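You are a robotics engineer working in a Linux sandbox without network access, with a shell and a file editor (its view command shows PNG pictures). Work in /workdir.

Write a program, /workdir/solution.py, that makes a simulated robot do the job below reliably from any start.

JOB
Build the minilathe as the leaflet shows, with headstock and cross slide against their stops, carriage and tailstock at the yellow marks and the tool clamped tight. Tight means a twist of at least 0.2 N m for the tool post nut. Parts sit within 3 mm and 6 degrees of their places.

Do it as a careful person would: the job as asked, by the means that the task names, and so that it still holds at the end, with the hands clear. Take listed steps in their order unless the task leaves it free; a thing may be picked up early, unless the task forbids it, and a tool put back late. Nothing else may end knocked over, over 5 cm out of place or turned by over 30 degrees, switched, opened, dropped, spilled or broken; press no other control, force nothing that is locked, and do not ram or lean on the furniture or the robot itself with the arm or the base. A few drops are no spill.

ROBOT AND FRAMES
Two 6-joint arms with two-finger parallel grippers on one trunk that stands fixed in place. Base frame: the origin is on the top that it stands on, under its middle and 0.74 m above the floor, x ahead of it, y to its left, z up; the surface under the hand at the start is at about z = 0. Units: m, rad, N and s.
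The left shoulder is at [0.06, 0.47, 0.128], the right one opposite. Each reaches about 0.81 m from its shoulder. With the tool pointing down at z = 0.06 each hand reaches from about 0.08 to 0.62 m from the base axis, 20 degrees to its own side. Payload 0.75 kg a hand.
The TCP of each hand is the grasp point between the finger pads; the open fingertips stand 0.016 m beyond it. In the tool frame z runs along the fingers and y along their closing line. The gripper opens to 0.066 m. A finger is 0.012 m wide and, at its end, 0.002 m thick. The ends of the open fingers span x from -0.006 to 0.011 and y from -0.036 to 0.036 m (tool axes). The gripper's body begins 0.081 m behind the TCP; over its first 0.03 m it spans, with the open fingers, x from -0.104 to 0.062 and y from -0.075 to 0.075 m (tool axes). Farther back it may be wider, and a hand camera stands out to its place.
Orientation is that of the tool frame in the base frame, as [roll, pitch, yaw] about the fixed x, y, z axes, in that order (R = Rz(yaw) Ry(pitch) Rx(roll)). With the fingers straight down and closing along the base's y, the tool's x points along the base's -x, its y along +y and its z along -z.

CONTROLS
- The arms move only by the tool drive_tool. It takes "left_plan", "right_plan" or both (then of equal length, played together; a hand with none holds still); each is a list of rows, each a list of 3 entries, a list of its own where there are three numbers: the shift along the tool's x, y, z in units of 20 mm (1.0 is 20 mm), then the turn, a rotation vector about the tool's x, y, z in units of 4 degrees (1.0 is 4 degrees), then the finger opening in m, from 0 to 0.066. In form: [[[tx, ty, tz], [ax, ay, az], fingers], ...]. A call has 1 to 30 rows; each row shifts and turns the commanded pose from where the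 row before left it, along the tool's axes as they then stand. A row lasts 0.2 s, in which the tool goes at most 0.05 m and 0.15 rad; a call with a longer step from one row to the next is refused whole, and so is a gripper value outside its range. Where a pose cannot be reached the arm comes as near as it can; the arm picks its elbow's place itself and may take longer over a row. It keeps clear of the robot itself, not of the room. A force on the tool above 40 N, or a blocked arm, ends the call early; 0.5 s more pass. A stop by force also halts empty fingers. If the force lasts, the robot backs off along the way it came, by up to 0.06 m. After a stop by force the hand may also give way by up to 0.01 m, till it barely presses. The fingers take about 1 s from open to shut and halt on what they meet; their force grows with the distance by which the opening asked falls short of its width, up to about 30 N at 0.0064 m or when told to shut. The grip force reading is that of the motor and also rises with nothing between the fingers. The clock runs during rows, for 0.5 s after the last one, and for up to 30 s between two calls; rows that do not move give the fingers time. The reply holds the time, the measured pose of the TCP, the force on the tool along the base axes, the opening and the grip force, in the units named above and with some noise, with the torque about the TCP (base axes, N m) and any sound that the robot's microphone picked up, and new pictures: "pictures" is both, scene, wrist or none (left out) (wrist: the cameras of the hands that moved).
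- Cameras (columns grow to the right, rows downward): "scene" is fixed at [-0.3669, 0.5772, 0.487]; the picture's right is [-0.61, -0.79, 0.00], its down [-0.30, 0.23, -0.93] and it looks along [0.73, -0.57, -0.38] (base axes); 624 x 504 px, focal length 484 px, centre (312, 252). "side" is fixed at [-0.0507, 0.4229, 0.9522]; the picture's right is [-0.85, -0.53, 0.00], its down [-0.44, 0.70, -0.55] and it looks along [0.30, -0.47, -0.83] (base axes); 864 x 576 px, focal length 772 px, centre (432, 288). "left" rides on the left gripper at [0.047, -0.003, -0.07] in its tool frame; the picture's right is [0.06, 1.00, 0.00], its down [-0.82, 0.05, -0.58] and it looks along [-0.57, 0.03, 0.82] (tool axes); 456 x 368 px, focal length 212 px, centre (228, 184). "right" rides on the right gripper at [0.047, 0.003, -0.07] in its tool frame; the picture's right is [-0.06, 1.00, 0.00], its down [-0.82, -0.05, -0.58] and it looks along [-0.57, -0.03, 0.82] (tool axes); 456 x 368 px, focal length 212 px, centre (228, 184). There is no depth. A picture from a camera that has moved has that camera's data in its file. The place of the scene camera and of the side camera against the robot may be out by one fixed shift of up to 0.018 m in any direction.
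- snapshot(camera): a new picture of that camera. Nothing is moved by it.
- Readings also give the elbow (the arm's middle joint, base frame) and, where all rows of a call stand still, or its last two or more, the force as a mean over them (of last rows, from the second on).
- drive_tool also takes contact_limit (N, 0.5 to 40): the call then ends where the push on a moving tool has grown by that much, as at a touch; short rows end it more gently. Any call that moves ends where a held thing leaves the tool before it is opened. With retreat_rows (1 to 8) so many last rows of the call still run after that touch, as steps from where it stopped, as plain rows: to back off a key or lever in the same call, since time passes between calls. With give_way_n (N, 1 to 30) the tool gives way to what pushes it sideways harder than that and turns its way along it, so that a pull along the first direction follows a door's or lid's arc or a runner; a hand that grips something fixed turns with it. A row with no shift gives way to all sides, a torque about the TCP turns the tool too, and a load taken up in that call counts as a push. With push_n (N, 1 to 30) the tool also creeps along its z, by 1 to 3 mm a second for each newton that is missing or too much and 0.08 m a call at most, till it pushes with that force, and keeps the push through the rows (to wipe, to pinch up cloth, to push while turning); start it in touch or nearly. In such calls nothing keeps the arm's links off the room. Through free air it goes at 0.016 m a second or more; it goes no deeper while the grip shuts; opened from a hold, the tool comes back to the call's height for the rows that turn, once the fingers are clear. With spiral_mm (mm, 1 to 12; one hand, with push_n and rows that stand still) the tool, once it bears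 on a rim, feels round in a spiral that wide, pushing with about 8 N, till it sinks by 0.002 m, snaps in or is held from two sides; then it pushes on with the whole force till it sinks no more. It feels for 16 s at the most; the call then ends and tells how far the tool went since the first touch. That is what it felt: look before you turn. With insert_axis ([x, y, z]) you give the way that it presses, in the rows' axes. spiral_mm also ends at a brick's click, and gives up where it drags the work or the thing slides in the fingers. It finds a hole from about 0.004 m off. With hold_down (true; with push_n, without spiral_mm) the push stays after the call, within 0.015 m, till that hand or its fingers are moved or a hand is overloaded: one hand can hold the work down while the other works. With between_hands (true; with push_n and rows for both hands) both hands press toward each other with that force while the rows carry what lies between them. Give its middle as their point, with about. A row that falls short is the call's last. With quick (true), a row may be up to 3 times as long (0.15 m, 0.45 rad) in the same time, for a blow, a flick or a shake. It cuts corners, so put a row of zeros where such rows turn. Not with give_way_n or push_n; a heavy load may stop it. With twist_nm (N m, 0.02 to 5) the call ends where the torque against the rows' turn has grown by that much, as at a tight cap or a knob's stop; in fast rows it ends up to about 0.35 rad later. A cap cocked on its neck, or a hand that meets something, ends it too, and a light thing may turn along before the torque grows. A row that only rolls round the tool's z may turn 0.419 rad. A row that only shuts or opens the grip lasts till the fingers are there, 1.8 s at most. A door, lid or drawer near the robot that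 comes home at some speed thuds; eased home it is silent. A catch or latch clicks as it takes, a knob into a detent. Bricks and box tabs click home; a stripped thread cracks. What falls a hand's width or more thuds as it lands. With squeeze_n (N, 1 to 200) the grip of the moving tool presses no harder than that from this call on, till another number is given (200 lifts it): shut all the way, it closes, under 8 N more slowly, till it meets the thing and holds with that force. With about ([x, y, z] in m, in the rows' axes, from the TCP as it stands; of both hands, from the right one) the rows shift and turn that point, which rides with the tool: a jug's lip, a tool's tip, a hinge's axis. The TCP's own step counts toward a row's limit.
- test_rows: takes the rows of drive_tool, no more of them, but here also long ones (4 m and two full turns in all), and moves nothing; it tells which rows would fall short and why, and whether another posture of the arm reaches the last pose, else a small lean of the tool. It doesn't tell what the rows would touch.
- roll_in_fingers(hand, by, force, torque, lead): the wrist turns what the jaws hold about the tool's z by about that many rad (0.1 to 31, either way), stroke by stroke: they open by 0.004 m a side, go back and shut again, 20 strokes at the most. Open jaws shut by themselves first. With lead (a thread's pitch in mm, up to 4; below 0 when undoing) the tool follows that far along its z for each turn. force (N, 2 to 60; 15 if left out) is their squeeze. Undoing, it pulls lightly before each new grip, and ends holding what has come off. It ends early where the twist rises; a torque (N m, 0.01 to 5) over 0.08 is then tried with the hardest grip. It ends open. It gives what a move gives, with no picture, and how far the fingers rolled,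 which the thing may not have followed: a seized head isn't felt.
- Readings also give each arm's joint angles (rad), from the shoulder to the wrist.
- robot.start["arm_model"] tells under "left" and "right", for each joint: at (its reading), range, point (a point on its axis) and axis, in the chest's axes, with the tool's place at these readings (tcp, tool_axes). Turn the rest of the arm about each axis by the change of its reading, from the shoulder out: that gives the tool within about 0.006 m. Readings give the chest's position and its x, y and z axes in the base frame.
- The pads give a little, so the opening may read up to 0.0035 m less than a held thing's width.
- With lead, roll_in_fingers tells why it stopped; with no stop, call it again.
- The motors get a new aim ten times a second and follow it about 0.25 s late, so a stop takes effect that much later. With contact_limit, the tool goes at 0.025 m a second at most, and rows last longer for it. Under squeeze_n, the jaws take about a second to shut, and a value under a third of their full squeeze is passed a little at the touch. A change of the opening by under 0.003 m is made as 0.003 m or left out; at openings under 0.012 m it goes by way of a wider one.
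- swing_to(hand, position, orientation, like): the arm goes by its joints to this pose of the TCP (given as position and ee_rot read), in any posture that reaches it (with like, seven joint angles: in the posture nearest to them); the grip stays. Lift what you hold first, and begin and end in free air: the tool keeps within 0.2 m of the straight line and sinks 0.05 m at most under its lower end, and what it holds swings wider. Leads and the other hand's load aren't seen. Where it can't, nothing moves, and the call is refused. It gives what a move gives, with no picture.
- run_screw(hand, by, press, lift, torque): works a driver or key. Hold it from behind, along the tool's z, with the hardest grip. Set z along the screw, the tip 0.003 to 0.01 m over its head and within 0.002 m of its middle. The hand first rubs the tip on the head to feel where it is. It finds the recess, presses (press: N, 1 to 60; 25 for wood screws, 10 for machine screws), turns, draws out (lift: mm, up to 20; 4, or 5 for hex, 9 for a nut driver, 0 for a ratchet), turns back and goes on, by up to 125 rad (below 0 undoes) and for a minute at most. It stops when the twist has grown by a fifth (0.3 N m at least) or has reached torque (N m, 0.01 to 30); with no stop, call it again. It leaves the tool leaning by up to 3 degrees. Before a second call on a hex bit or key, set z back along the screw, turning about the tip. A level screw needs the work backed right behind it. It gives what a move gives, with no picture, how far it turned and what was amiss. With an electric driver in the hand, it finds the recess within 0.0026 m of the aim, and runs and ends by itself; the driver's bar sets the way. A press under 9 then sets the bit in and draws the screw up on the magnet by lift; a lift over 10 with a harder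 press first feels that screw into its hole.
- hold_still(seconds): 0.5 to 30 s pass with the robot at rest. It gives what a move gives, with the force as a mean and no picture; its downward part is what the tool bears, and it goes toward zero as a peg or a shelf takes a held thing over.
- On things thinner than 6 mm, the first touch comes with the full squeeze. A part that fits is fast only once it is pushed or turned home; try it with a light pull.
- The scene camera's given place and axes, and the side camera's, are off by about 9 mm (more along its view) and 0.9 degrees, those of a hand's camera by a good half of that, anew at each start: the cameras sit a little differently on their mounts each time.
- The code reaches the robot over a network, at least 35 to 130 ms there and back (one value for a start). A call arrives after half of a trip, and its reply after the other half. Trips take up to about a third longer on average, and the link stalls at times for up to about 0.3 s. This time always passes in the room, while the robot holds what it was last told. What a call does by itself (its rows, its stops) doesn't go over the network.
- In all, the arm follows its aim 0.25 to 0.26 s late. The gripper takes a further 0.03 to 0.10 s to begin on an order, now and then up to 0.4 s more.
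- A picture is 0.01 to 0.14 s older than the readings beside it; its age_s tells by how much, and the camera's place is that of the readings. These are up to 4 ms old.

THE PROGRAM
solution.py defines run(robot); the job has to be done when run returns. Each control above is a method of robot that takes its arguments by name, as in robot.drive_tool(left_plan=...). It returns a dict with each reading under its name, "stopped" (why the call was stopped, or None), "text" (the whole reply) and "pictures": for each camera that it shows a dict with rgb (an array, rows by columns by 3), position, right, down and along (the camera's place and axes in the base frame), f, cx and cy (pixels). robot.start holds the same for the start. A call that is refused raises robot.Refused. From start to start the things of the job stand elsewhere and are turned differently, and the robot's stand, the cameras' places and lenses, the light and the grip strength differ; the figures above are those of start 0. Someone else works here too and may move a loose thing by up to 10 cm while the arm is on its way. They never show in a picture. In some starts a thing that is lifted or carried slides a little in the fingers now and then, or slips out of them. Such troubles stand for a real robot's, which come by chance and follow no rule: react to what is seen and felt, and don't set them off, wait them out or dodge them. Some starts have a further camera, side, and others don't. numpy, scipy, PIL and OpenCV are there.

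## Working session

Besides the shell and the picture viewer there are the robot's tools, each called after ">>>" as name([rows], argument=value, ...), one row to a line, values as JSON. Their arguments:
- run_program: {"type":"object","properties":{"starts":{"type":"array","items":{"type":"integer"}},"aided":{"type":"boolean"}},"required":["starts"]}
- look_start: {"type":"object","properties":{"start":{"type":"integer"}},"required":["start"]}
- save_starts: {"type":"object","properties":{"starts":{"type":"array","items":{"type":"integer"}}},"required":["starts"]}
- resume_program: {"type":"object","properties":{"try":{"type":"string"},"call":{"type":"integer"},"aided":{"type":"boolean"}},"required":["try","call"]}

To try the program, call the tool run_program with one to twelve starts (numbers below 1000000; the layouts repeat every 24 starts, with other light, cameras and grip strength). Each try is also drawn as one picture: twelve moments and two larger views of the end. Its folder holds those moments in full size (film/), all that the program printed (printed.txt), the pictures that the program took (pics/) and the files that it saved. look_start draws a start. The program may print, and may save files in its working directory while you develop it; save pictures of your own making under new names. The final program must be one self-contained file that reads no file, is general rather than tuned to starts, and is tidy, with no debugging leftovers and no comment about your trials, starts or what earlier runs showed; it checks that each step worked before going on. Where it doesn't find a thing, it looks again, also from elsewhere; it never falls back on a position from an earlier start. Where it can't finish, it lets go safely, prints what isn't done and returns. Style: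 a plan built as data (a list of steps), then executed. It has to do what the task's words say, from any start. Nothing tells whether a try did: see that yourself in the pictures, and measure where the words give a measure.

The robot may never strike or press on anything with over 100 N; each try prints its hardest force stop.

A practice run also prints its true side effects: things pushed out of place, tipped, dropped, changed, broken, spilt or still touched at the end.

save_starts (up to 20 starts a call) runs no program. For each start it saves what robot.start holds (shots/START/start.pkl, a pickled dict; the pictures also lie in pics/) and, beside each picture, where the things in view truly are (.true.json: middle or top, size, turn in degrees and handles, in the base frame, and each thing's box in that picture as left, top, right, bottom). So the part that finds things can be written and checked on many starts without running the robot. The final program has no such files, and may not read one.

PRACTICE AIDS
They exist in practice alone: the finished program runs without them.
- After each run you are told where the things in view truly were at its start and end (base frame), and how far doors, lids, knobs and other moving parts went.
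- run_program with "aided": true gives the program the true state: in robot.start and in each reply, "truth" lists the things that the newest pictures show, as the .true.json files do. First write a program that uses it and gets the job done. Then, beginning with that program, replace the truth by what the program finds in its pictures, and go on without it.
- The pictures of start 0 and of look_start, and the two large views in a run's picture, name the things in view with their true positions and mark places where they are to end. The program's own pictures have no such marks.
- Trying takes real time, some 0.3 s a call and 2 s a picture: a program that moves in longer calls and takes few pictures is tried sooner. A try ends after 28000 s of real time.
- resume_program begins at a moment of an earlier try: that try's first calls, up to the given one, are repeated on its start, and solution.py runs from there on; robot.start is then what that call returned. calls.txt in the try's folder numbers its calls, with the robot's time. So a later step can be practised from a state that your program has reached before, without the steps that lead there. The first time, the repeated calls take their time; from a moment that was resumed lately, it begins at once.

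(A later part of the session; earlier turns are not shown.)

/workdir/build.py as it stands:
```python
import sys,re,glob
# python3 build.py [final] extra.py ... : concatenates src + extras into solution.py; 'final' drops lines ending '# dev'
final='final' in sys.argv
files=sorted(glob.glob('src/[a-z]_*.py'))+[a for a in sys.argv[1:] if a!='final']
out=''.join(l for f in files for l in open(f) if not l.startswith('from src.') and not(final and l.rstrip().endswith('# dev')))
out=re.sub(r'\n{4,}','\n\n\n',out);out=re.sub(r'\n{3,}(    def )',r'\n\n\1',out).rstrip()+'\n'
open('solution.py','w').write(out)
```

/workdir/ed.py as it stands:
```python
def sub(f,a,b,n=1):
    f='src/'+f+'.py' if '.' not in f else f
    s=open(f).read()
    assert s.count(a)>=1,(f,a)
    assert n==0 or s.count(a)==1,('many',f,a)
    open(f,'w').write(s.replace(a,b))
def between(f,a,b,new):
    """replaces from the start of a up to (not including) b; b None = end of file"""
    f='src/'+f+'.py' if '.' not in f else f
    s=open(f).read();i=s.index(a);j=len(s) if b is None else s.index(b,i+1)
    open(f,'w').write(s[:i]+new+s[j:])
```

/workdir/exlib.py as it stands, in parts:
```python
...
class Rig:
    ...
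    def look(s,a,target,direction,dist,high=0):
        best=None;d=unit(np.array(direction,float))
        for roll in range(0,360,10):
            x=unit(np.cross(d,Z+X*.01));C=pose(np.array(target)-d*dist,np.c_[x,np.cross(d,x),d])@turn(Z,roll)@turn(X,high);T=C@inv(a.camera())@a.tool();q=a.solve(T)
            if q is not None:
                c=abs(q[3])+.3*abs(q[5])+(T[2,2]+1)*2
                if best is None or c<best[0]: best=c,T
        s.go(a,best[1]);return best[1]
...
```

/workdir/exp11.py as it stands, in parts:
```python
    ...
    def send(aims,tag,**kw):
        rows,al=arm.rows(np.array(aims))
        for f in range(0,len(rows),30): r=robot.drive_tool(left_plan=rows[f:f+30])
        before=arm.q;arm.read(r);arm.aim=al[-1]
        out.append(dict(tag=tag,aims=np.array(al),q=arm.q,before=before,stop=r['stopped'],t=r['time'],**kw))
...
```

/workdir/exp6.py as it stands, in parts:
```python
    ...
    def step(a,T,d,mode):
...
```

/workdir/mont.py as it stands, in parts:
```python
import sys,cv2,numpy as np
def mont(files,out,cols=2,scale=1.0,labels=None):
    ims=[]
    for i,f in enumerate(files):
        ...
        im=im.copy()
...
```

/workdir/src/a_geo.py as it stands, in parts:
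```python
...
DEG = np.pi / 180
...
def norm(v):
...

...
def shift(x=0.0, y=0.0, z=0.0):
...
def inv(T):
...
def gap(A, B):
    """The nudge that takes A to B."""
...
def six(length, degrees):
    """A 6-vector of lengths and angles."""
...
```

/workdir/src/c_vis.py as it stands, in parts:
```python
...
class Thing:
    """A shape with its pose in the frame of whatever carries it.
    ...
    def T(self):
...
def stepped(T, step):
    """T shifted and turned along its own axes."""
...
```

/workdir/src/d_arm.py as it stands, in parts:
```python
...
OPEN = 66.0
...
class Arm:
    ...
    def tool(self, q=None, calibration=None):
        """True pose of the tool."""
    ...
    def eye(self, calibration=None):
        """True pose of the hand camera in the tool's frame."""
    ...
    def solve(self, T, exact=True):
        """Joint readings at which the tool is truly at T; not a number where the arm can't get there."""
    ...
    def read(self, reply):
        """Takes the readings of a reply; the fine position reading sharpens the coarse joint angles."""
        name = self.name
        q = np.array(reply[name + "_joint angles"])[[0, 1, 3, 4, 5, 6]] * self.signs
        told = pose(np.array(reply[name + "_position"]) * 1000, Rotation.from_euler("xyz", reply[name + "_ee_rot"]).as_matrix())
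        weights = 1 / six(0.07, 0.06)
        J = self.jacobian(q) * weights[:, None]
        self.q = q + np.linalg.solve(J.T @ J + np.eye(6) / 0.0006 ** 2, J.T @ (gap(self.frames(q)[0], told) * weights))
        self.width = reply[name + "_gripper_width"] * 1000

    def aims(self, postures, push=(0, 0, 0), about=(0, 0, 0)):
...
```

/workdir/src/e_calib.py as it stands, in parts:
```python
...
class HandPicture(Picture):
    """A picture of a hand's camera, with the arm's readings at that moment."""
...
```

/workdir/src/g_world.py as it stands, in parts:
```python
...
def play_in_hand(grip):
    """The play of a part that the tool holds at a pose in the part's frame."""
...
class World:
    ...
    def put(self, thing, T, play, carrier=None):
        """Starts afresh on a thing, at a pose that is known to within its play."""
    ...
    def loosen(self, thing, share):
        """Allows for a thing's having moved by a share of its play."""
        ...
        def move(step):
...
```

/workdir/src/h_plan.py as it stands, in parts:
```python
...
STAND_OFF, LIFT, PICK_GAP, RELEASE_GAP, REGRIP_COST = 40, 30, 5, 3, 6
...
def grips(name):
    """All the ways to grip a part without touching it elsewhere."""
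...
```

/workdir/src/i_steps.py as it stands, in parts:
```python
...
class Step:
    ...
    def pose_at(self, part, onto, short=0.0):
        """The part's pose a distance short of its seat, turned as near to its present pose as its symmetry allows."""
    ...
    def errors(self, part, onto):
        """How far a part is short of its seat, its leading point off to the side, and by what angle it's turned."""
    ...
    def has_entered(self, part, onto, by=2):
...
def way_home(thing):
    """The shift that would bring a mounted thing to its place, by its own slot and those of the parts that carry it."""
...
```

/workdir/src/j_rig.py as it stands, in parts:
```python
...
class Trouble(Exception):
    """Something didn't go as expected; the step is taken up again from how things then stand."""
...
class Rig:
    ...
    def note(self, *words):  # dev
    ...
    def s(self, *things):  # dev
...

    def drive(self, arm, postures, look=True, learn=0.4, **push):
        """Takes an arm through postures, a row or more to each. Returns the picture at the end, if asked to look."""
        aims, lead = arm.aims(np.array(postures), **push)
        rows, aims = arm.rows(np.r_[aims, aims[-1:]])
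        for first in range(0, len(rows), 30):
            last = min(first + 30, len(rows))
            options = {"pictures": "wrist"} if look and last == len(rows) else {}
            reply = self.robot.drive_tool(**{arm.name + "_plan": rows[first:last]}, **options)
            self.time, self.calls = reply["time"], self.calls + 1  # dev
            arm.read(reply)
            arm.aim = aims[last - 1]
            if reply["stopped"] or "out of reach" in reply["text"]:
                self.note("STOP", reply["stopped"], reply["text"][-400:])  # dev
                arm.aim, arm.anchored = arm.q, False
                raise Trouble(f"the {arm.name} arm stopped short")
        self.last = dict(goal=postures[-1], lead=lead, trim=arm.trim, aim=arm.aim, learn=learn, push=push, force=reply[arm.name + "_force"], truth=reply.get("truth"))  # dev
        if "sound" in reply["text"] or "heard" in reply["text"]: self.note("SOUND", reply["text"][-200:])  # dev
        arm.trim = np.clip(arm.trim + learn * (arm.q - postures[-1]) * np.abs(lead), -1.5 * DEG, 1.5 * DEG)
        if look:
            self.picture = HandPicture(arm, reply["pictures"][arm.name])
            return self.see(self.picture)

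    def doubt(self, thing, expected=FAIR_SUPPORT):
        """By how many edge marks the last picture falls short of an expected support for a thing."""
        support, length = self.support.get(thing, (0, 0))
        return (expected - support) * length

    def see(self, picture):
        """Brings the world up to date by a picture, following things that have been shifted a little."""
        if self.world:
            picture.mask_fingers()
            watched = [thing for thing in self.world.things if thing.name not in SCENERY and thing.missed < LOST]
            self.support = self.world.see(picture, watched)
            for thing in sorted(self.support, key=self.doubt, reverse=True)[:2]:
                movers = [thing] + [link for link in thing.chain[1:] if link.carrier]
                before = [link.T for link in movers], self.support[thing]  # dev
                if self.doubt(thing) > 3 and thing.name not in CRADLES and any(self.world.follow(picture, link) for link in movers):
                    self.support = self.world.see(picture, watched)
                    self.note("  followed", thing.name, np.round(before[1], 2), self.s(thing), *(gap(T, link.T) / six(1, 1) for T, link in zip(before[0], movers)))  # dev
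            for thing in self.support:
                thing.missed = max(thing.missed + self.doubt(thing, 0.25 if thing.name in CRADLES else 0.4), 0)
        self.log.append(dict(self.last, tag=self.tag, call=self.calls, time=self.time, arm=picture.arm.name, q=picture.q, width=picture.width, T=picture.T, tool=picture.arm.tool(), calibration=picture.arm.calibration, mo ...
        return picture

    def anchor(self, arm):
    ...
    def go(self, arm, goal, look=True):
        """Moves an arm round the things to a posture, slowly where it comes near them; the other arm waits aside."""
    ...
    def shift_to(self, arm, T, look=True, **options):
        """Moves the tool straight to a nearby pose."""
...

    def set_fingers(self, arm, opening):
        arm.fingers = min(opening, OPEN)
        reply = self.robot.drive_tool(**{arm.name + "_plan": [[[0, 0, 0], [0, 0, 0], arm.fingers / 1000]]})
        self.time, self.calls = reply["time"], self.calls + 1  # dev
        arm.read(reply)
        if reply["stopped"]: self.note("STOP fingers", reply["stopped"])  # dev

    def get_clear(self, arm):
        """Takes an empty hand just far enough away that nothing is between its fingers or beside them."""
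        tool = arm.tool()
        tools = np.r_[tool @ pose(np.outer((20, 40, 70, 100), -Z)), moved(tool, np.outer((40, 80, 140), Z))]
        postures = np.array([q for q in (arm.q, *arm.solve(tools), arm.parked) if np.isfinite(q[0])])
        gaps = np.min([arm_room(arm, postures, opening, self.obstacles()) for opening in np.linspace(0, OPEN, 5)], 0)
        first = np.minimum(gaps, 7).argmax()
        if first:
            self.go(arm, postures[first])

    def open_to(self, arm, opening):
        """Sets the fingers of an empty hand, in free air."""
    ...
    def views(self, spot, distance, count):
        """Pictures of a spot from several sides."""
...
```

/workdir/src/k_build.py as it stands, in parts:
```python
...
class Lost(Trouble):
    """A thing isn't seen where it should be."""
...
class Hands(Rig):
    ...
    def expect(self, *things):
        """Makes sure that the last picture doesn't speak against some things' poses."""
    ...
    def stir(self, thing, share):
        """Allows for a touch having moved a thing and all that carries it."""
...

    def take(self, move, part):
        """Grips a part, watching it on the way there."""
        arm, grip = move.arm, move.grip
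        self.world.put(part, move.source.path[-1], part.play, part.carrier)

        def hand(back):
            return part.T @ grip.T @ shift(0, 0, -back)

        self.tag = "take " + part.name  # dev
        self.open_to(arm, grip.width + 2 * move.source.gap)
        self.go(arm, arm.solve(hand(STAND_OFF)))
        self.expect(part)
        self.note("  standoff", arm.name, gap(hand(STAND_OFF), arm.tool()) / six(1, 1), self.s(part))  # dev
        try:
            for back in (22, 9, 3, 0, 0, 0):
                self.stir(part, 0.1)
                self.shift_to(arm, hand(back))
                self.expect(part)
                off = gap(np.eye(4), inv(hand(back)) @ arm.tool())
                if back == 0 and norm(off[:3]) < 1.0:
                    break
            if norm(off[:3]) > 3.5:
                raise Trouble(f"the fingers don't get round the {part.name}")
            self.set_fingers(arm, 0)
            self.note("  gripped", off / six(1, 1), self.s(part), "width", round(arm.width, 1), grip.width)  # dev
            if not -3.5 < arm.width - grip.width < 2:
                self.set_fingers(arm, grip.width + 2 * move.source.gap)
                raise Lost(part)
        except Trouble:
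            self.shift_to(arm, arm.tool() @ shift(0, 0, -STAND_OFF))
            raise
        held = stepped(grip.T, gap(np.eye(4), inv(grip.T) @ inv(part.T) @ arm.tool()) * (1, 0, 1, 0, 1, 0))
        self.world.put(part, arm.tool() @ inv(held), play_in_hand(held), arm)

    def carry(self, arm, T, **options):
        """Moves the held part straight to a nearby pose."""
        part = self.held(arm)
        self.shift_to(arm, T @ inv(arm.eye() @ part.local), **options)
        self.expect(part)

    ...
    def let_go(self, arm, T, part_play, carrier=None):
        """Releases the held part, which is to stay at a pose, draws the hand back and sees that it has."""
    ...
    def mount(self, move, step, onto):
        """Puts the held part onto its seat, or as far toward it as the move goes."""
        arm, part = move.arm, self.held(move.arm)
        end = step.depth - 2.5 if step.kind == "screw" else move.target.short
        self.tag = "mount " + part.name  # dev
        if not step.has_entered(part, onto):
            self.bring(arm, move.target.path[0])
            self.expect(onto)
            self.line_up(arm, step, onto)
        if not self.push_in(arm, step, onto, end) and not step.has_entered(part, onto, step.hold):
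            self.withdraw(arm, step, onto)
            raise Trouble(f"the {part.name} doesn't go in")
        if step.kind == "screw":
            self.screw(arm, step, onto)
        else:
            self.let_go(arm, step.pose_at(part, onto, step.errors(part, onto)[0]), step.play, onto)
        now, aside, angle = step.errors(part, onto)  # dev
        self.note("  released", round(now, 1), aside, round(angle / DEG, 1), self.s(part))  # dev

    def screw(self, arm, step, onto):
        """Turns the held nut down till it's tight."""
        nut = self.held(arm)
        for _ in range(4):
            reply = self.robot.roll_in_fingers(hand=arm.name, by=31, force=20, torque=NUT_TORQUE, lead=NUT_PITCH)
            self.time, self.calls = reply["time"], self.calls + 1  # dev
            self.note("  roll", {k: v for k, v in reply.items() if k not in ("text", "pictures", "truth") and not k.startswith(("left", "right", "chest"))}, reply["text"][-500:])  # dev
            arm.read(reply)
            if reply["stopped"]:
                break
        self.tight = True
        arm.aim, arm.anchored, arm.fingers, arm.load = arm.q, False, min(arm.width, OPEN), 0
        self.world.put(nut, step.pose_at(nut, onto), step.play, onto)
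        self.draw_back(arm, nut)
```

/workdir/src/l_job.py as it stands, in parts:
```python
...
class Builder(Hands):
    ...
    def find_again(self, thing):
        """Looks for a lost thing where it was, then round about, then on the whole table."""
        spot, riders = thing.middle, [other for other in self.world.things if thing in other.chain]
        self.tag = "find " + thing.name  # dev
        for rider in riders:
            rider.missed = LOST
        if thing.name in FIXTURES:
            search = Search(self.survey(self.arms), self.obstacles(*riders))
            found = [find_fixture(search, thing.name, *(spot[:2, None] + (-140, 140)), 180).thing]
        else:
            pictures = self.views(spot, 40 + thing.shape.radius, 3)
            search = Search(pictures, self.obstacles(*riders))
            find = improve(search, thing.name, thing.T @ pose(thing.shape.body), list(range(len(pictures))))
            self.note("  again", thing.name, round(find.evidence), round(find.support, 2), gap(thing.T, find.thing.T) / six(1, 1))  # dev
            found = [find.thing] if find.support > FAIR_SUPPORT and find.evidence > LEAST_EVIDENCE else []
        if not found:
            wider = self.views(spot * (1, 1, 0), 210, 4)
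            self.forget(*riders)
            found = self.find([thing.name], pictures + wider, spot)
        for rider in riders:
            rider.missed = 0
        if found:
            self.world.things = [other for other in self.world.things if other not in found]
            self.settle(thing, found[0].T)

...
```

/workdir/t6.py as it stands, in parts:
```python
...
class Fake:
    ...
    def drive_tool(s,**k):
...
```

View /workdir/v/a.png

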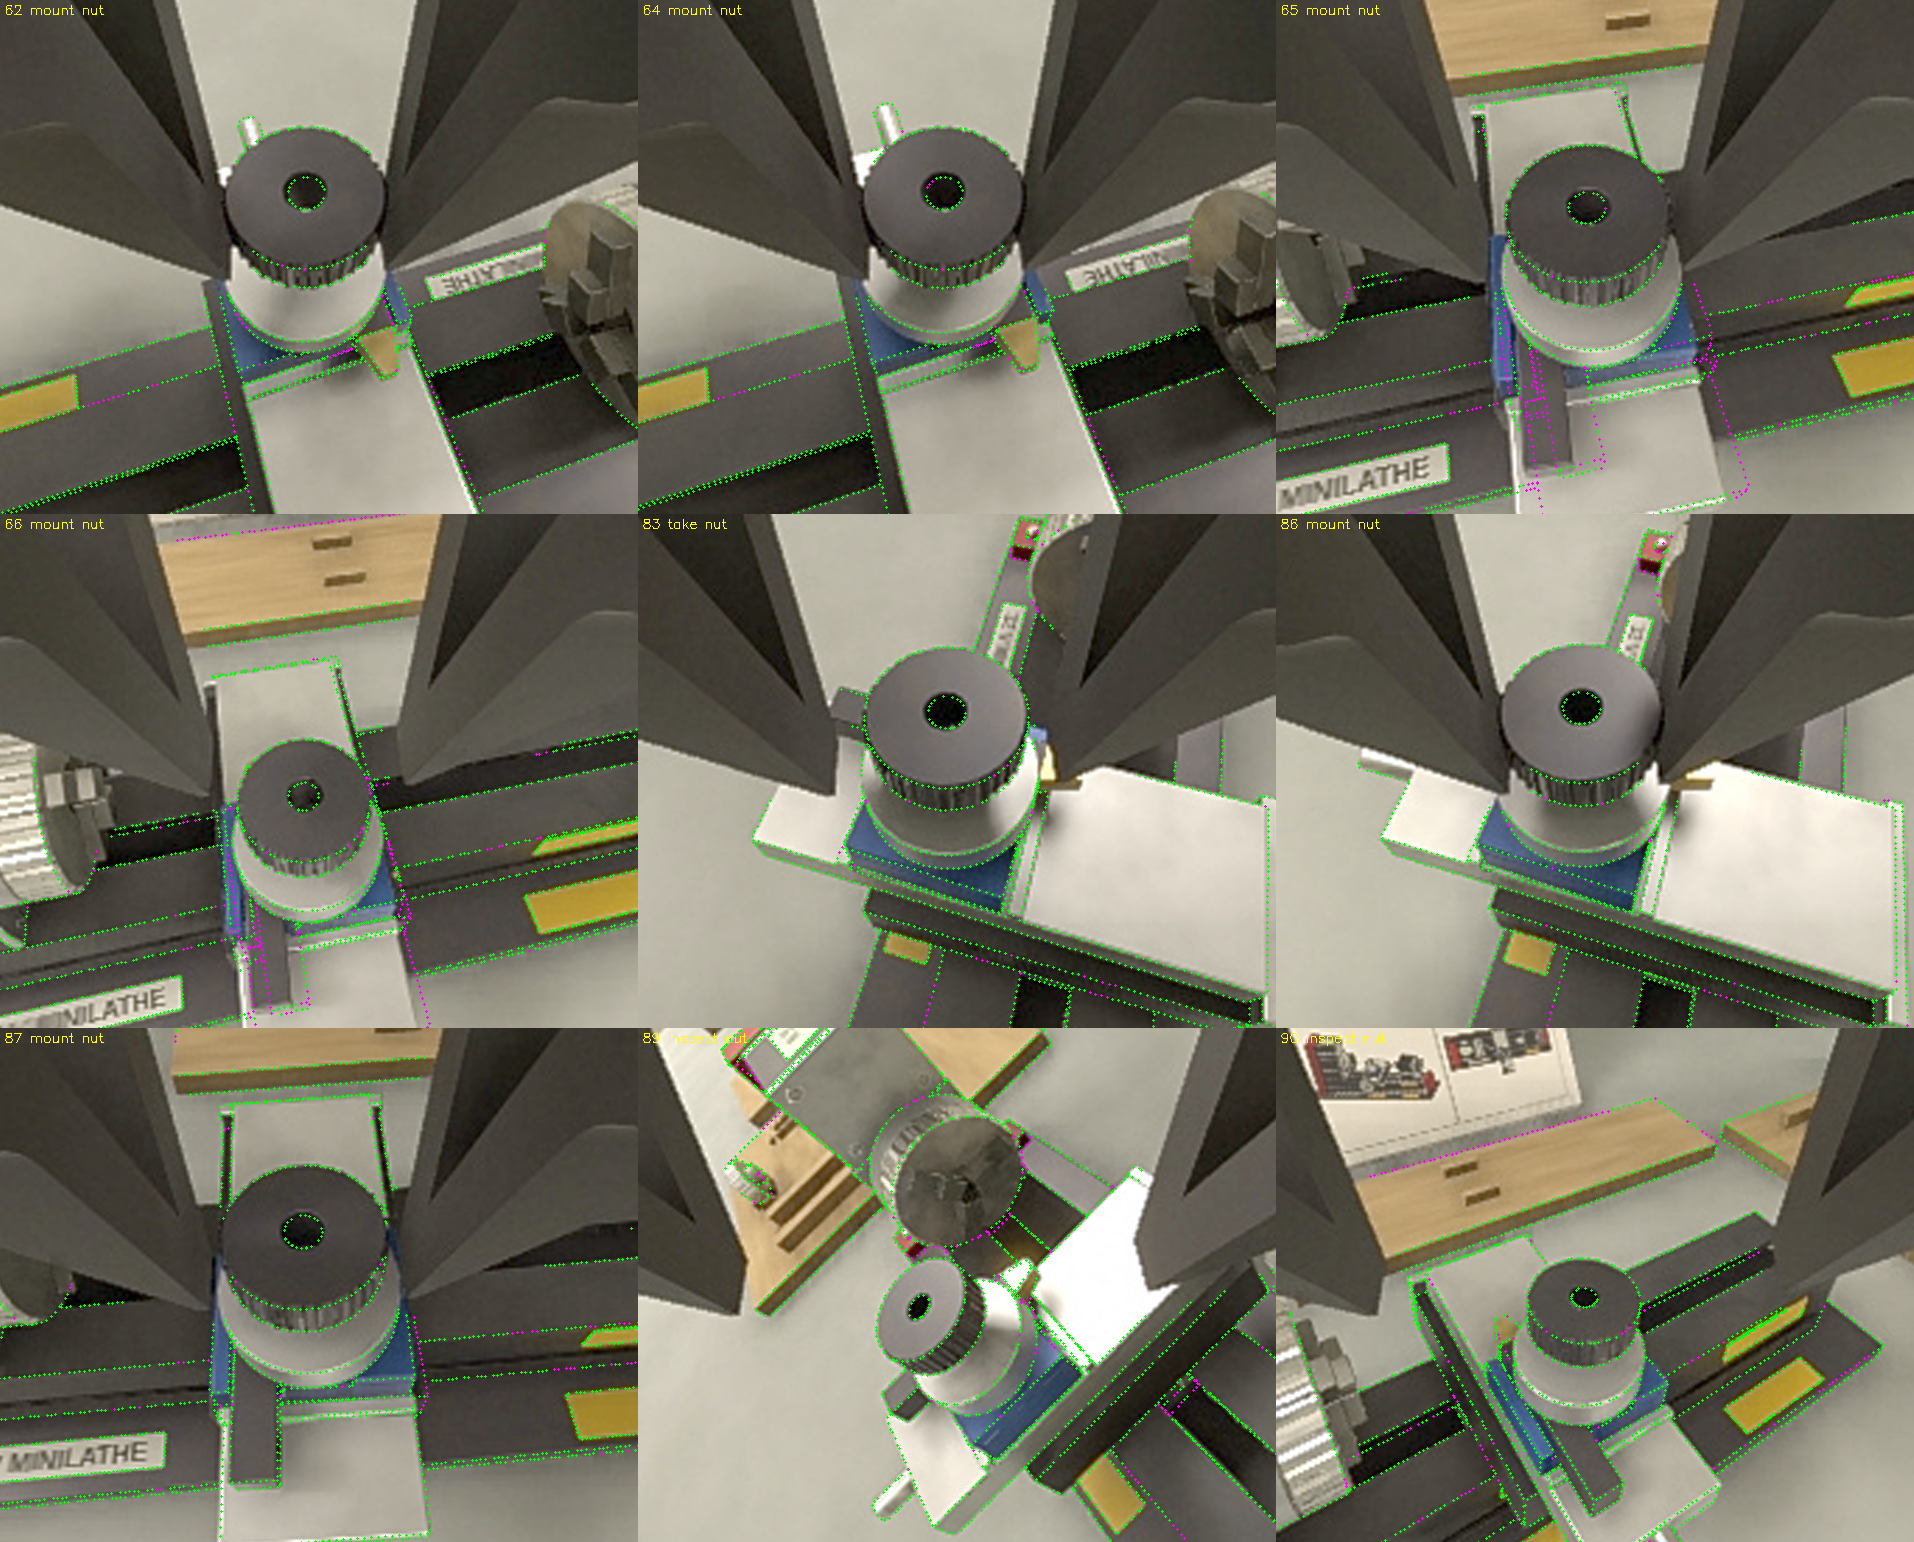

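```bash
cd /workdir && python3 - <<'E'
from ed import *
sub('d_arm','''        self.width = reply[name + "_gripper_width"] * 1000
''','''        self.width, self.twist = reply[name + "_gripper_width"] * 1000, -told[:3, 2] @ reply[name + "_moment"]
''')
between('j_rig','    def drive(self','    def doubt(','''    def send(self, arm, rows, aims, look=False, **options):
        """Has an arm follow rows that end at joint aims, and takes a picture at the end if asked to look."""
        for first in range(0, len(rows), 30):
            last = min(first + 30, len(rows))
            options |= {"pictures": "wrist"} if look and last == len(rows) else {}
            reply = self.robot.drive_tool(**{arm.name + "_plan": rows[first:last]}, **options)
            self.time, self.calls = reply["time"], self.calls + 1  # dev
            arm.read(reply)
            arm.aim = aims[last - 1]
            if reply["stopped"] or "out of reach" in reply["text"]:
                self.note("STOP", reply["stopped"], reply["text"][-200:].replace("\\n", " "))  # dev
                arm.aim, arm.anchored = arm.q, False
                raise Trouble(f"the {arm.name} arm stopped short")
            if "sound" in reply["text"] or "heard" in reply["text"]: self.note("SOUND", reply["text"][-200:].replace("\\n", " "))  # dev
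        self.last = dict(trim=arm.trim, aim=arm.aim, force=reply[arm.name + "_force"], truth=reply.get("truth"))  # dev
        if look:
            self.picture = HandPicture(arm, reply["pictures"][arm.name])
            self.see(self.picture)

    def drive(self, arm, postures, look=True, learn=0.4, **push):
        """Takes an arm through postures, a row or more to each, and learns a share of how far it ends off the last."""
        aims, lead = arm.aims(np.array(postures), **push)
        self.send(arm, *arm.rows(np.r_[aims, aims[-1:]]), look)
        arm.trim = np.clip(arm.trim + learn * (arm.q - postures[-1]) * np.abs(lead), -1.5 * DEG, 1.5 * DEG)
        return self.picture

    def roll(self, arm, angle, look=True):
        """Turns a hand about its own axis."""
        shares = np.r_[np.linspace(0, 1, int(abs(angle) / 0.3) + 2), 1]
        rows = [[[0, 0, 0], [0, 0, share * angle / (4 * DEG)], arm.fingers / 1000] for share in np.diff(shares).tolist()]
        self.send(arm, rows, arm.aim + np.outer(shares[1:] * angle, np.arange(6) == 5), look)

''')
between('j_rig','    def set_fingers(self','    def get_clear','''    def set_fingers(self, arm, opening, squeeze=200):
        arm.fingers = float(min(opening, OPEN))
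        self.send(arm, [[[0, 0, 0], [0, 0, 0], arm.fingers / 1000]], [arm.aim], squeeze_n=squeeze)

''')
sub('j_rig','''if self.world else []))  # dev
        return picture
''','''if self.world else []))  # dev
''')
between('k_build','    def take(self','    def carry(','''    def take(self, move, part):
        """Goes to a part and grips it."""
        arm, grip = move.arm, move.grip
        self.world.put(part, move.source.path[-1], part.play, part.carrier)
        self.tag = "take " + part.name  # dev
        self.open_to(arm, grip.width + 2 * move.source.gap)
        self.go(arm, arm.solve(part.T @ grip.T @ shift(0, 0, -STAND_OFF)))
        self.expect(part)
        self.note("  standoff", arm.name, gap(part.T @ grip.T @ shift(0, 0, -STAND_OFF), arm.tool()) / six(1, 1), self.s(part))  # dev
        self.close_in(arm, part, grip, (22, 9, 3))

    def close_in(self, arm, part, grip, distances=(), squeeze=200):
        """Brings the open fingers round a part by way of some distances from it, watching it, and shuts them."""
        opening = arm.fingers
        try:
            for back in (*distances, 0, 0, 0):
                self.stir(part, 0.1)
                self.shift_to(arm, part.T @ grip.T @ shift(0, 0, -back))
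                self.expect(part)
                off = gap(np.eye(4), inv(part.T @ grip.T) @ arm.tool())
                if norm(off[:3]) < 1.0:
                    break
            if norm(off[:3]) > 3.5:
                raise Trouble(f"the fingers don't get round the {part.name}")
            self.set_fingers(arm, 0, squeeze)
            self.note("  gripped", off / six(1, 1), self.s(part), "width", round(arm.width, 1), grip.width)  # dev
            if not -3.5 < arm.width - grip.width < 2:
                self.set_fingers(arm, opening)
                raise Lost(part)
        except Trouble:
            self.shift_to(arm, arm.tool() @ shift(0, 0, -STAND_OFF))
            raise
        held = stepped(grip.T, gap(np.eye(4), inv(grip.T) @ inv(part.T) @ arm.tool()) * (1, 0, 1, 0, 1, 0))
        self.world.put(part, arm.tool() @ inv(held), play_in_hand(held), arm)

''')
sub('k_build','end = step.depth - 2.5 if step.kind == "screw" else','end = min(step.depth - 2.5, step.errors(part, onto)[0]) if step.kind == "screw" and step.has_entered(part, onto) else step.depth - 2.5 if step.kind == "screw" else')
sub('k_build','''            self.screw(arm, step, onto)
        else:
            self.let_go(''','''            self.screw(arm, step, onto)
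        if True:
            self.let_go(''')
between('k_build','    def screw(self',None,'''    def screw(self, arm, step, onto):
        """Turns the held nut down, stroke by stroke, till it's tight."""
        nut = self.held(arm)
        grip, arm.load = min(grips(nut.name), key=lambda grip: grip.T[2, 2] + grip.cost), 0
        snug = 0
        for stroke in range(12):
            while arm.q[5] < 150 * DEG:
                self.stir(onto, 0.4)
                self.world.loosen(nut, 0.4)
                self.roll(arm, min(82 * DEG, 165 * DEG - arm.q[5]))
                now, aside, angle = step.errors(nut, onto)  # dev
                self.note("    roll", round(arm.q[5] / DEG), "lag", round((arm.aim - arm.q)[5] / DEG, 2), "twist", round(arm.twist, 2), "short", round(now, 2), aside, round(angle / DEG, 1), "home", way_home(onto), self.s(nut, onto), round(arm.width, 1))  # dev
                if abs(arm.twist) > 0.14 and now < 1.5:
                    snug = 1
                    break
            self.world.put(nut, step.pose_at(nut, onto, step.errors(nut, onto)[0]), step.play, onto)
            if snug: self.roll(arm, -(arm.aim - arm.q)[5], False)
            self.set_fingers(arm, grip.width + 9)
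            self.roll(arm, -165 * DEG - arm.q[5])
            twin = Thing(nut.name, nut.shape, arm.tool() @ inv(grip.T))
            self.world.put(nut, step.pose_at(twin, onto, step.errors(nut, onto)[0]), step.play, onto)
            self.close_in(arm, nut, grip, squeeze=200 if snug else 10)
            if snug:
                break
        for _ in range(40):
            self.roll(arm, 1.5 * DEG, False)
            self.note("    tighten", round(arm.q[5] / DEG, 1), "lag", round((arm.aim - arm.q)[5] / DEG, 2), "twist", round(arm.twist, 2))  # dev
            if abs(arm.twist) > 0.42:
                break
        self.roll(arm, -(arm.aim - arm.q)[5])
        self.tight = True
''')
sub('l_job','''            pictures = self.views(spot, 40 + thing.shape.radius, 3)
''','''            pictures = self.views(spot, 40 + thing.shape.radius, 3) or [self.picture]
''')
E
python3 build.py devrun.py && python3 -c "import solution" && echo /workdir/runs/022_start0/ck393.pkl > resume.txt; ls runs/022_start0/
```

```text
calls.txt
ck325.pkl
ck344.pkl
ck369.pkl
ck393.pkl
ck412.pkl
ck433.pkl
ck446.pkl
film
film.png
log.pkl
pics
printed.txt
solution.py
start.pkl
```

>>> resume_program(try="022_start0", call=393)

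```text
start 0: the program ran to its end; ended at 1128 s after 93 calls; force stops 0; side effects: none; picture: runs/023_start0/film.png
truly, at the start (base frame, m): lathe bed middle [0.332, -0.104, 0.026], turned -90.0 degrees; headstock middle [0.367, -0.346, 0.05], turned 64.0 degrees; spindle gear middle [0.271, 0.255, 0.033], turned -86.0 degrees; motor unit middle [0.431, 0.109, 0.032], turned -88.0 degrees; gear guard middle [0.384, 0.25, 0.078], turned -93.0 degrees; lathe chuck middle [0.31, 0.191, 0.035], turned -100.0 degrees; carriage middle [0.223, -0.362, 0.029], turned -155.0 degrees; cross slide middle [0.146, 0.173, 0.028], turned -95.0 degrees; tool post middle [0.162, -0.07, 0.006], turned 40.0 degrees; turning tool middle [0.473, -0.154, 0.023], turned -91.0 degrees; clamp ring middle [0.48, -0.065, 0.016], turned -146.0 degrees; tailstock middle [0.42, -0.492, 0.046], turned -89.0 degrees; tail centre middle [0.349, -0.477, 0.028], turned 91.0 degrees; end stop middle [0.321, -0.572, 0.021], turned -117.0 degrees; handwheel middle [0.233, 0.197, 0.029], turned -93.0 degrees; handwheel middle [0.259, -0.445, 0.029], turned -94.0 degrees
truly, at the end (base frame, m): lathe bed middle [0.332, -0.104, 0.026], turned -90.0 degrees; headstock middle [0.332, -0.005, 0.071], turned -90.0 degrees; motor unit middle [0.333, 0.002, 0.12], turned -90.0 degrees; gear guard middle [0.332, 0.032, 0.075], turned -91.0 degrees; lathe chuck middle [0.332, -0.046, 0.081], turned 0.0 degrees; carriage middle [0.332, -0.113, 0.049], turned -89.0 degrees; cross slide middle [0.311, -0.114, 0.074], turned -89.0 degrees; tool post middle [0.306, -0.113, 0.076], turned -89.0 degrees; turning tool middle [0.303, -0.104, 0.078], turned -89.0 degrees; clamp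 ring middle [0.306, -0.113, 0.086], turned -74.0 degrees; tailstock middle [0.42, -0.492, 0.046], turned -89.0 degrees; tail centre middle [0.349, -0.477, 0.028], turned 91.0 degrees; end stop middle [0.321, -0.572, 0.021], turned -117.0 degrees; handwheel middle [0.233, 0.197, 0.03], turned -93.0 degrees; handwheel middle [0.259, -0.445, 0.029], turned -96.0 degrees; tool post nut middle [0.306, -0.114, 0.096], turned 42.0 degrees
.  ] 0.73/52 0.97/32 25.1
  1062 c465 p57     roll -2 lag 0.33 twist 0.04 short 0.49 [-0.18 -0.22 -0.  ] 2.1 home [ 1.53  1.83 -0.  ] 0.87/42 0.97/31 25.1
  1064 c466 p58     roll 80 lag 0.47 twist 0.05 short 0.46 [-0.55 -0.09 -0.  ] 2.6 home [ 1.51  1.59 -0.  ] 0.88/50 1.00/31 25.1
  1066 c467 p59     roll 162 lag 0.64 twist 0.05 short -0.02 [-0.41  0.11  0.  ] 2.1 home [ 1.46  1.68 -0.  ] 0.94/52 0.98/32 25.0
  1076 c472 p62   gripped [ 0.1  -0.18  0.23 -0.07  0.09  0.12] 0.90/85 width 25.3 25.4
  1078 c473 p63     roll -82 lag 0.18 twist 0.05 short 0.03 [-0.4  -0.5  -0.01] 1.0 home [ 1.44  1.89 -0.  ] 0.68/51 0.96/31 25.3
  1080 c474 p64     roll 0 lag 0.56 twist 0.08 short 0.09 [-5.08 -7.11  0.02] 2.6 home [1.01 1.29 0.  ] 0.44/41 0.11/16 22.4
  1086 c475 p64 STOP stopped in row 6 (right hand): the held thing left the tool; the commanded pose is now the measured one ition: [-0.0001, 0.0001, 0.1279] chest axes: [[1.0, 0.0, 0.0], [0.0, 1.0, 0.0], [0.0, 0.0, 1.0]] stopped in row 6 (right hand): the held thing left the tool; the commanded pose is now the measured one
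nut: the right arm stopped short
  1087 c476 p64   DROPPED nut [ 291.87 -101.45   97.22]
  1087 c476 p64   MISSED [('nut', inf)]
  1087 c476 p64   again nut -7 0.0 [-0.44  0.52  0.1  -0.26 -0.18 -0.23]
  1092 c479 p64   followed carriage [ 0.33 42.6 ] 0.48/33 [-0.01 -6.23  0.03 -0.71 -0.25  0.82]
  1128 c486 p69 rough []
  1128 c486 p69 STEP carriage
carriage: the carriage can't be reached
  1128 c486 p69 STEP carriage
carriage: the carriage can't be reached
  1128 c486 p69 STEP carriage
carriage: the carriage can't be reached
  1128 c486 p69 STEP carriage
carriage: the carriage can't be reached
  1128 c486 p69 STEP carriage
carriage: the carriage can't be reached
  1128 c486 p69 STEP carriage
carriage: the carriage can't be reached
  1128 c486 p69 STEP carriage
carriage: the carriage can't be reached
  1128 c486 p69 STEP carriage
carriage: the carriage can't be reached
  1128 c486 p69 STEP carriage
carriage: the carriage can't be reached
  1128 c486 p69 LEFT ['carriage', 'nut', 'tailstock', 'centre', 'stop', 'wheel', 'wheel']
headstock 0.6 [0.95 0.01 0.29] 0.8
gear 1.0 [ 0.03  0.   -0.13] 0.4
chuck 0.5 [ 0.22  0.   -0.25] 0.5
motor 0.2 [0.22 0.06 0.  ] 0.9
guard 0.1 [ 0.03 -0.71 -0.  ] 0.8
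carriage 6.9 [ 0.41  0.   -0.24] 2.3
slide -0.4 [-0.01 -0.11  1.17] 1.3
post -0.1 [-0.18  0.51 -0.03] 2.3
tool 0.0 [-0.75 -0.21  0.02] 1.9
ring -0.3 [-0.08 -0.17  0.01] 1.9
  1128 c486 p69 cpu 38.837957926
```

```bash
cd /workdir && cut -c1-150 runs/023_start0/printed.txt | sed -n 14,62p;  OMP_NUM_THREADS=1 python3 lv.py 023_start0 58 62 63 64 65 66 -c 3 -S 2.8 -z 2 -y 150
```

```text
   955 c411 p15     roll 55 lag 0.45 twist 0.02 short 5.35 [ 0.29  0.04 -0.01] 4.5 home [ 0.08 -0.79  0.  ] 0.90/54 0.98/34 24.8
   957 c412 p16     roll 137 lag 0.46 twist -0.02 short 4.99 [-0.47 -1.36  0.01] 3.2 home [0.19 0.2  0.  ] 0.91/44 0.99/34 24.8
   958 c413 p17     roll 165 lag 0.15 twist 0.03 short 4.7 [-1.   -1.08  0.01] 2.2 home [0.49 0.14 0.01] 0.94/52 0.99/34 24.8
   968 c418 p20   gripped [ 0.53  0.06 -0.2   0.18  0.13 -0.03] 0.94/86 width 25.4 25.4
   970 c419 p21     roll -84 lag 0.37 twist 0.03 short 5.85 [-0.5  -0.36 -0.  ] 0.2 home [0.43 0.12 0.01] 0.91/55 0.93/37 25.4
   972 c420 p22     roll -2 lag 0.79 twist 0.04 short 5.46 [-0.28 -0.26 -0.  ] 0.7 home [0.77 0.19 0.01] 0.92/42 0.96/33 25.4
   974 c421 p23     roll 80 lag 0.7 twist 0.05 short 5.25 [-0.48 -0.35  0.  ] 0.5 home [1.34 0.48 0.01] 0.89/51 0.99/36 25.3
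   976 c422 p24     roll 162 lag 0.8 twist 0.07 short 5.01 [-0.58  0.06  0.01] 1.9 home [1.12 0.51 0.01] 0.93/53 0.99/32 25.3
   987 c428 p28   gripped [-0.44  0.61 -0.68 -0.01 -0.04  0.47] 0.93/83 width 25.0 25.4
   989 c429 p29     roll -83 lag 0.53 twist 0.03 short 4.44 [-0.64 -0.23 -0.01] 0.5 home [0.72 0.83 0.  ] 0.84/51 0.93/34 24.8
   991 c430 p30     roll -1 lag 0.19 twist 0.06 short 4.17 [-0.16 -0.04 -0.  ] 0.9 home [0.97 0.85 0.  ] 0.90/43 0.97/34 24.7
   993 c431 p31     roll 81 lag 0.31 twist 0.03 short 3.94 [-0.32 -0.52 -0.01] 0.5 home [1.16 1.1  0.  ] 0.89/50 0.99/36 24.7
   995 c432 p32     roll 163 lag 0.37 twist 0.03 short 3.4 [-0.65 -0.5  -0.01] 1.1 home [1.3  0.98 0.01] 0.93/50 0.99/33 24.7
  1005 c437 p35   gripped [ 0.68 -0.04  0.61  0.11 -0.13  0.05] 0.92/85 width 24.7 25.4
  1006 c438 p36     roll -83 lag 0.46 twist 0.04 short 3.11 [-0.37  0.05 -0.  ] 1.7 home [1.54 1.11 0.  ] 0.81/51 0.95/34 24.7
  1008 c439 p37     roll -1 lag 0.23 twist 0.07 short 2.5 [-0.14  0.34 -0.  ] 1.0 home [1.49 1.06 0.  ] 0.88/43 0.97/34 24.7
  1010 c440 p38     roll 81 lag 0.39 twist 0.04 short 2.22 [-0.15 -0.29  0.  ] 1.5 home [ 1.22  0.88 -0.  ] 0.86/51 0.99/31 24.7
  1012 c441 p39     roll 163 lag 0.47 twist 0.03 short 2.15 [-0.4  -0.31  0.  ] 2.3 home [ 1.38  0.59 -0.  ] 0.95/53 0.99/31 24.7
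  1023 c447 p43   gripped [-1.02  0.25  0.5  -0.15  0.22 -0.1 ] 0.92/86 width 25.0 25.4
  1025 c448 p44     roll -82 lag 0.41 twist 0.1 short 3.27 [-0.31 -0.59 -0.01] 1.1 home [1.6  1.55 0.  ] 0.68/50 0.96/35 25.0
  1027 c449 p45     roll 0 lag 0.22 twist 0.03 short 3.15 [-0.72 -0.41 -0.02] 1.9 home [2.42 1.75 0.01] 0.87/44 0.97/35 25.0
  1029 c450 p46     roll 82 lag 0.43 twist 0.08 short 2.57 [-0.57 -0.03 -0.01] 1.8 home [3.26 0.9  0.02] 0.88/49 0.99/35 25.0
  1032 c451 p47     roll 164 lag 0.42 twist 0.03 short 2.63 [-0.39  0.34  0.  ] 1.1 home [2.67 1.32 0.  ] 0.91/53 0.98/33 24.8
  1041 c455 p49   gripped [ 0.14  0.15  0.94 -0.16 -0.33 -0.01] 0.91/86 width 25.0 25.4
  1043 c456 p50     roll -83 lag 0.2 twist 0.01 short 1.83 [-0.22 -0.19 -0.  ] 1.8 home [2.75 1.64 0.  ] 0.73/50 0.96/34 25.0
  1045 c457 p51     roll -1 lag 0.4 twist 0.02 short 1.65 [-0.12 -0.52  0.  ] 2.0 home [ 2.69  1.62 -0.01] 0.85/43 0.98/32 24.8
  1047 c458 p52     roll 81 lag 0.53 twist 0.03 short 1.66 [-0.67 -0.34  0.01] 1.9 home [ 2.24  1.66 -0.02] 0.87/49 0.99/34 24.7
  1049 c459 p53     roll 163 lag 0.13 twist 0.02 short 1.16 [-0.29  0.08  0.01] 3.2 home [ 2.61  1.52 -0.03] 0.92/53 1.00/31 24.8
  1058 c463 p55   gripped [-0.11  0.88 -0.38  0.48 -0.21 -0.02] 0.90/84 width 25.1 25.4
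  1060 c464 p56     roll -84 lag 0.34 twist 0.0 short 0.42 [-0.34 -0.25 -0.01] 1.1 home [ 1.55  1.81 -0.  ] 0.73/52 0.97/32 25.1
  1062 c465 p57     roll -2 lag 0.33 twist 0.04 short 0.49 [-0.18 -0.22 -0.  ] 2.1 home [ 1.53  1.83 -0.  ] 0.87/42 0.97/31 25.1
  1064 c466 p58     roll 80 lag 0.47 twist 0.05 short 0.46 [-0.55 -0.09 -0.  ] 2.6 home [ 1.51  1.59 -0.  ] 0.88/50 1.00/31 25.1
  1066 c467 p59     roll 162 lag 0.64 twist 0.05 short -0.02 [-0.41  0.11  0.  ] 2.1 home [ 1.46  1.68 -0.  ] 0.94/52 0.98/32 25.0
  1076 c472 p62   gripped [ 0.1  -0.18  0.23 -0.07  0.09  0.12] 0.90/85 width 25.3 25.4
  1078 c473 p63     roll -82 lag 0.18 twist 0.05 short 0.03 [-0.4  -0.5  -0.01] 1.0 home [ 1.44  1.89 -0.  ] 0.68/51 0.96/31 25.3
  1080 c474 p64     roll 0 lag 0.56 twist 0.08 short 0.09 [-5.08 -7.11  0.02] 2.6 home [1.01 1.29 0.  ] 0.44/41 0.11/16 22.4
  1086 c475 p64 STOP stopped in row 6 (right hand): the held thing left the tool; the commanded pose is now the measured one ition: [-0.0001, 0.0001, 
nut: the right arm stopped short
  1087 c476 p64   DROPPED nut [ 291.87 -101.45   97.22]
  1087 c476 p64   MISSED [('nut', inf)]
  1087 c476 p64   again nut -7 0.0 [-0.44  0.52  0.1  -0.26 -0.18 -0.23]
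  1092 c479 p64   followed carriage [ 0.33 42.6 ] 0.48/33 [-0.01 -6.23  0.03 -0.71 -0.25  0.82]
  1128 c486 p69 rough []
  1128 c486 p69 STEP carriage
carriage: the carriage can't be reached
  1128 c486 p69 STEP carriage
carriage: the carriage can't be reached
  1128 c486 p69 STEP carriage
carriage: the carriage can't be reached
```

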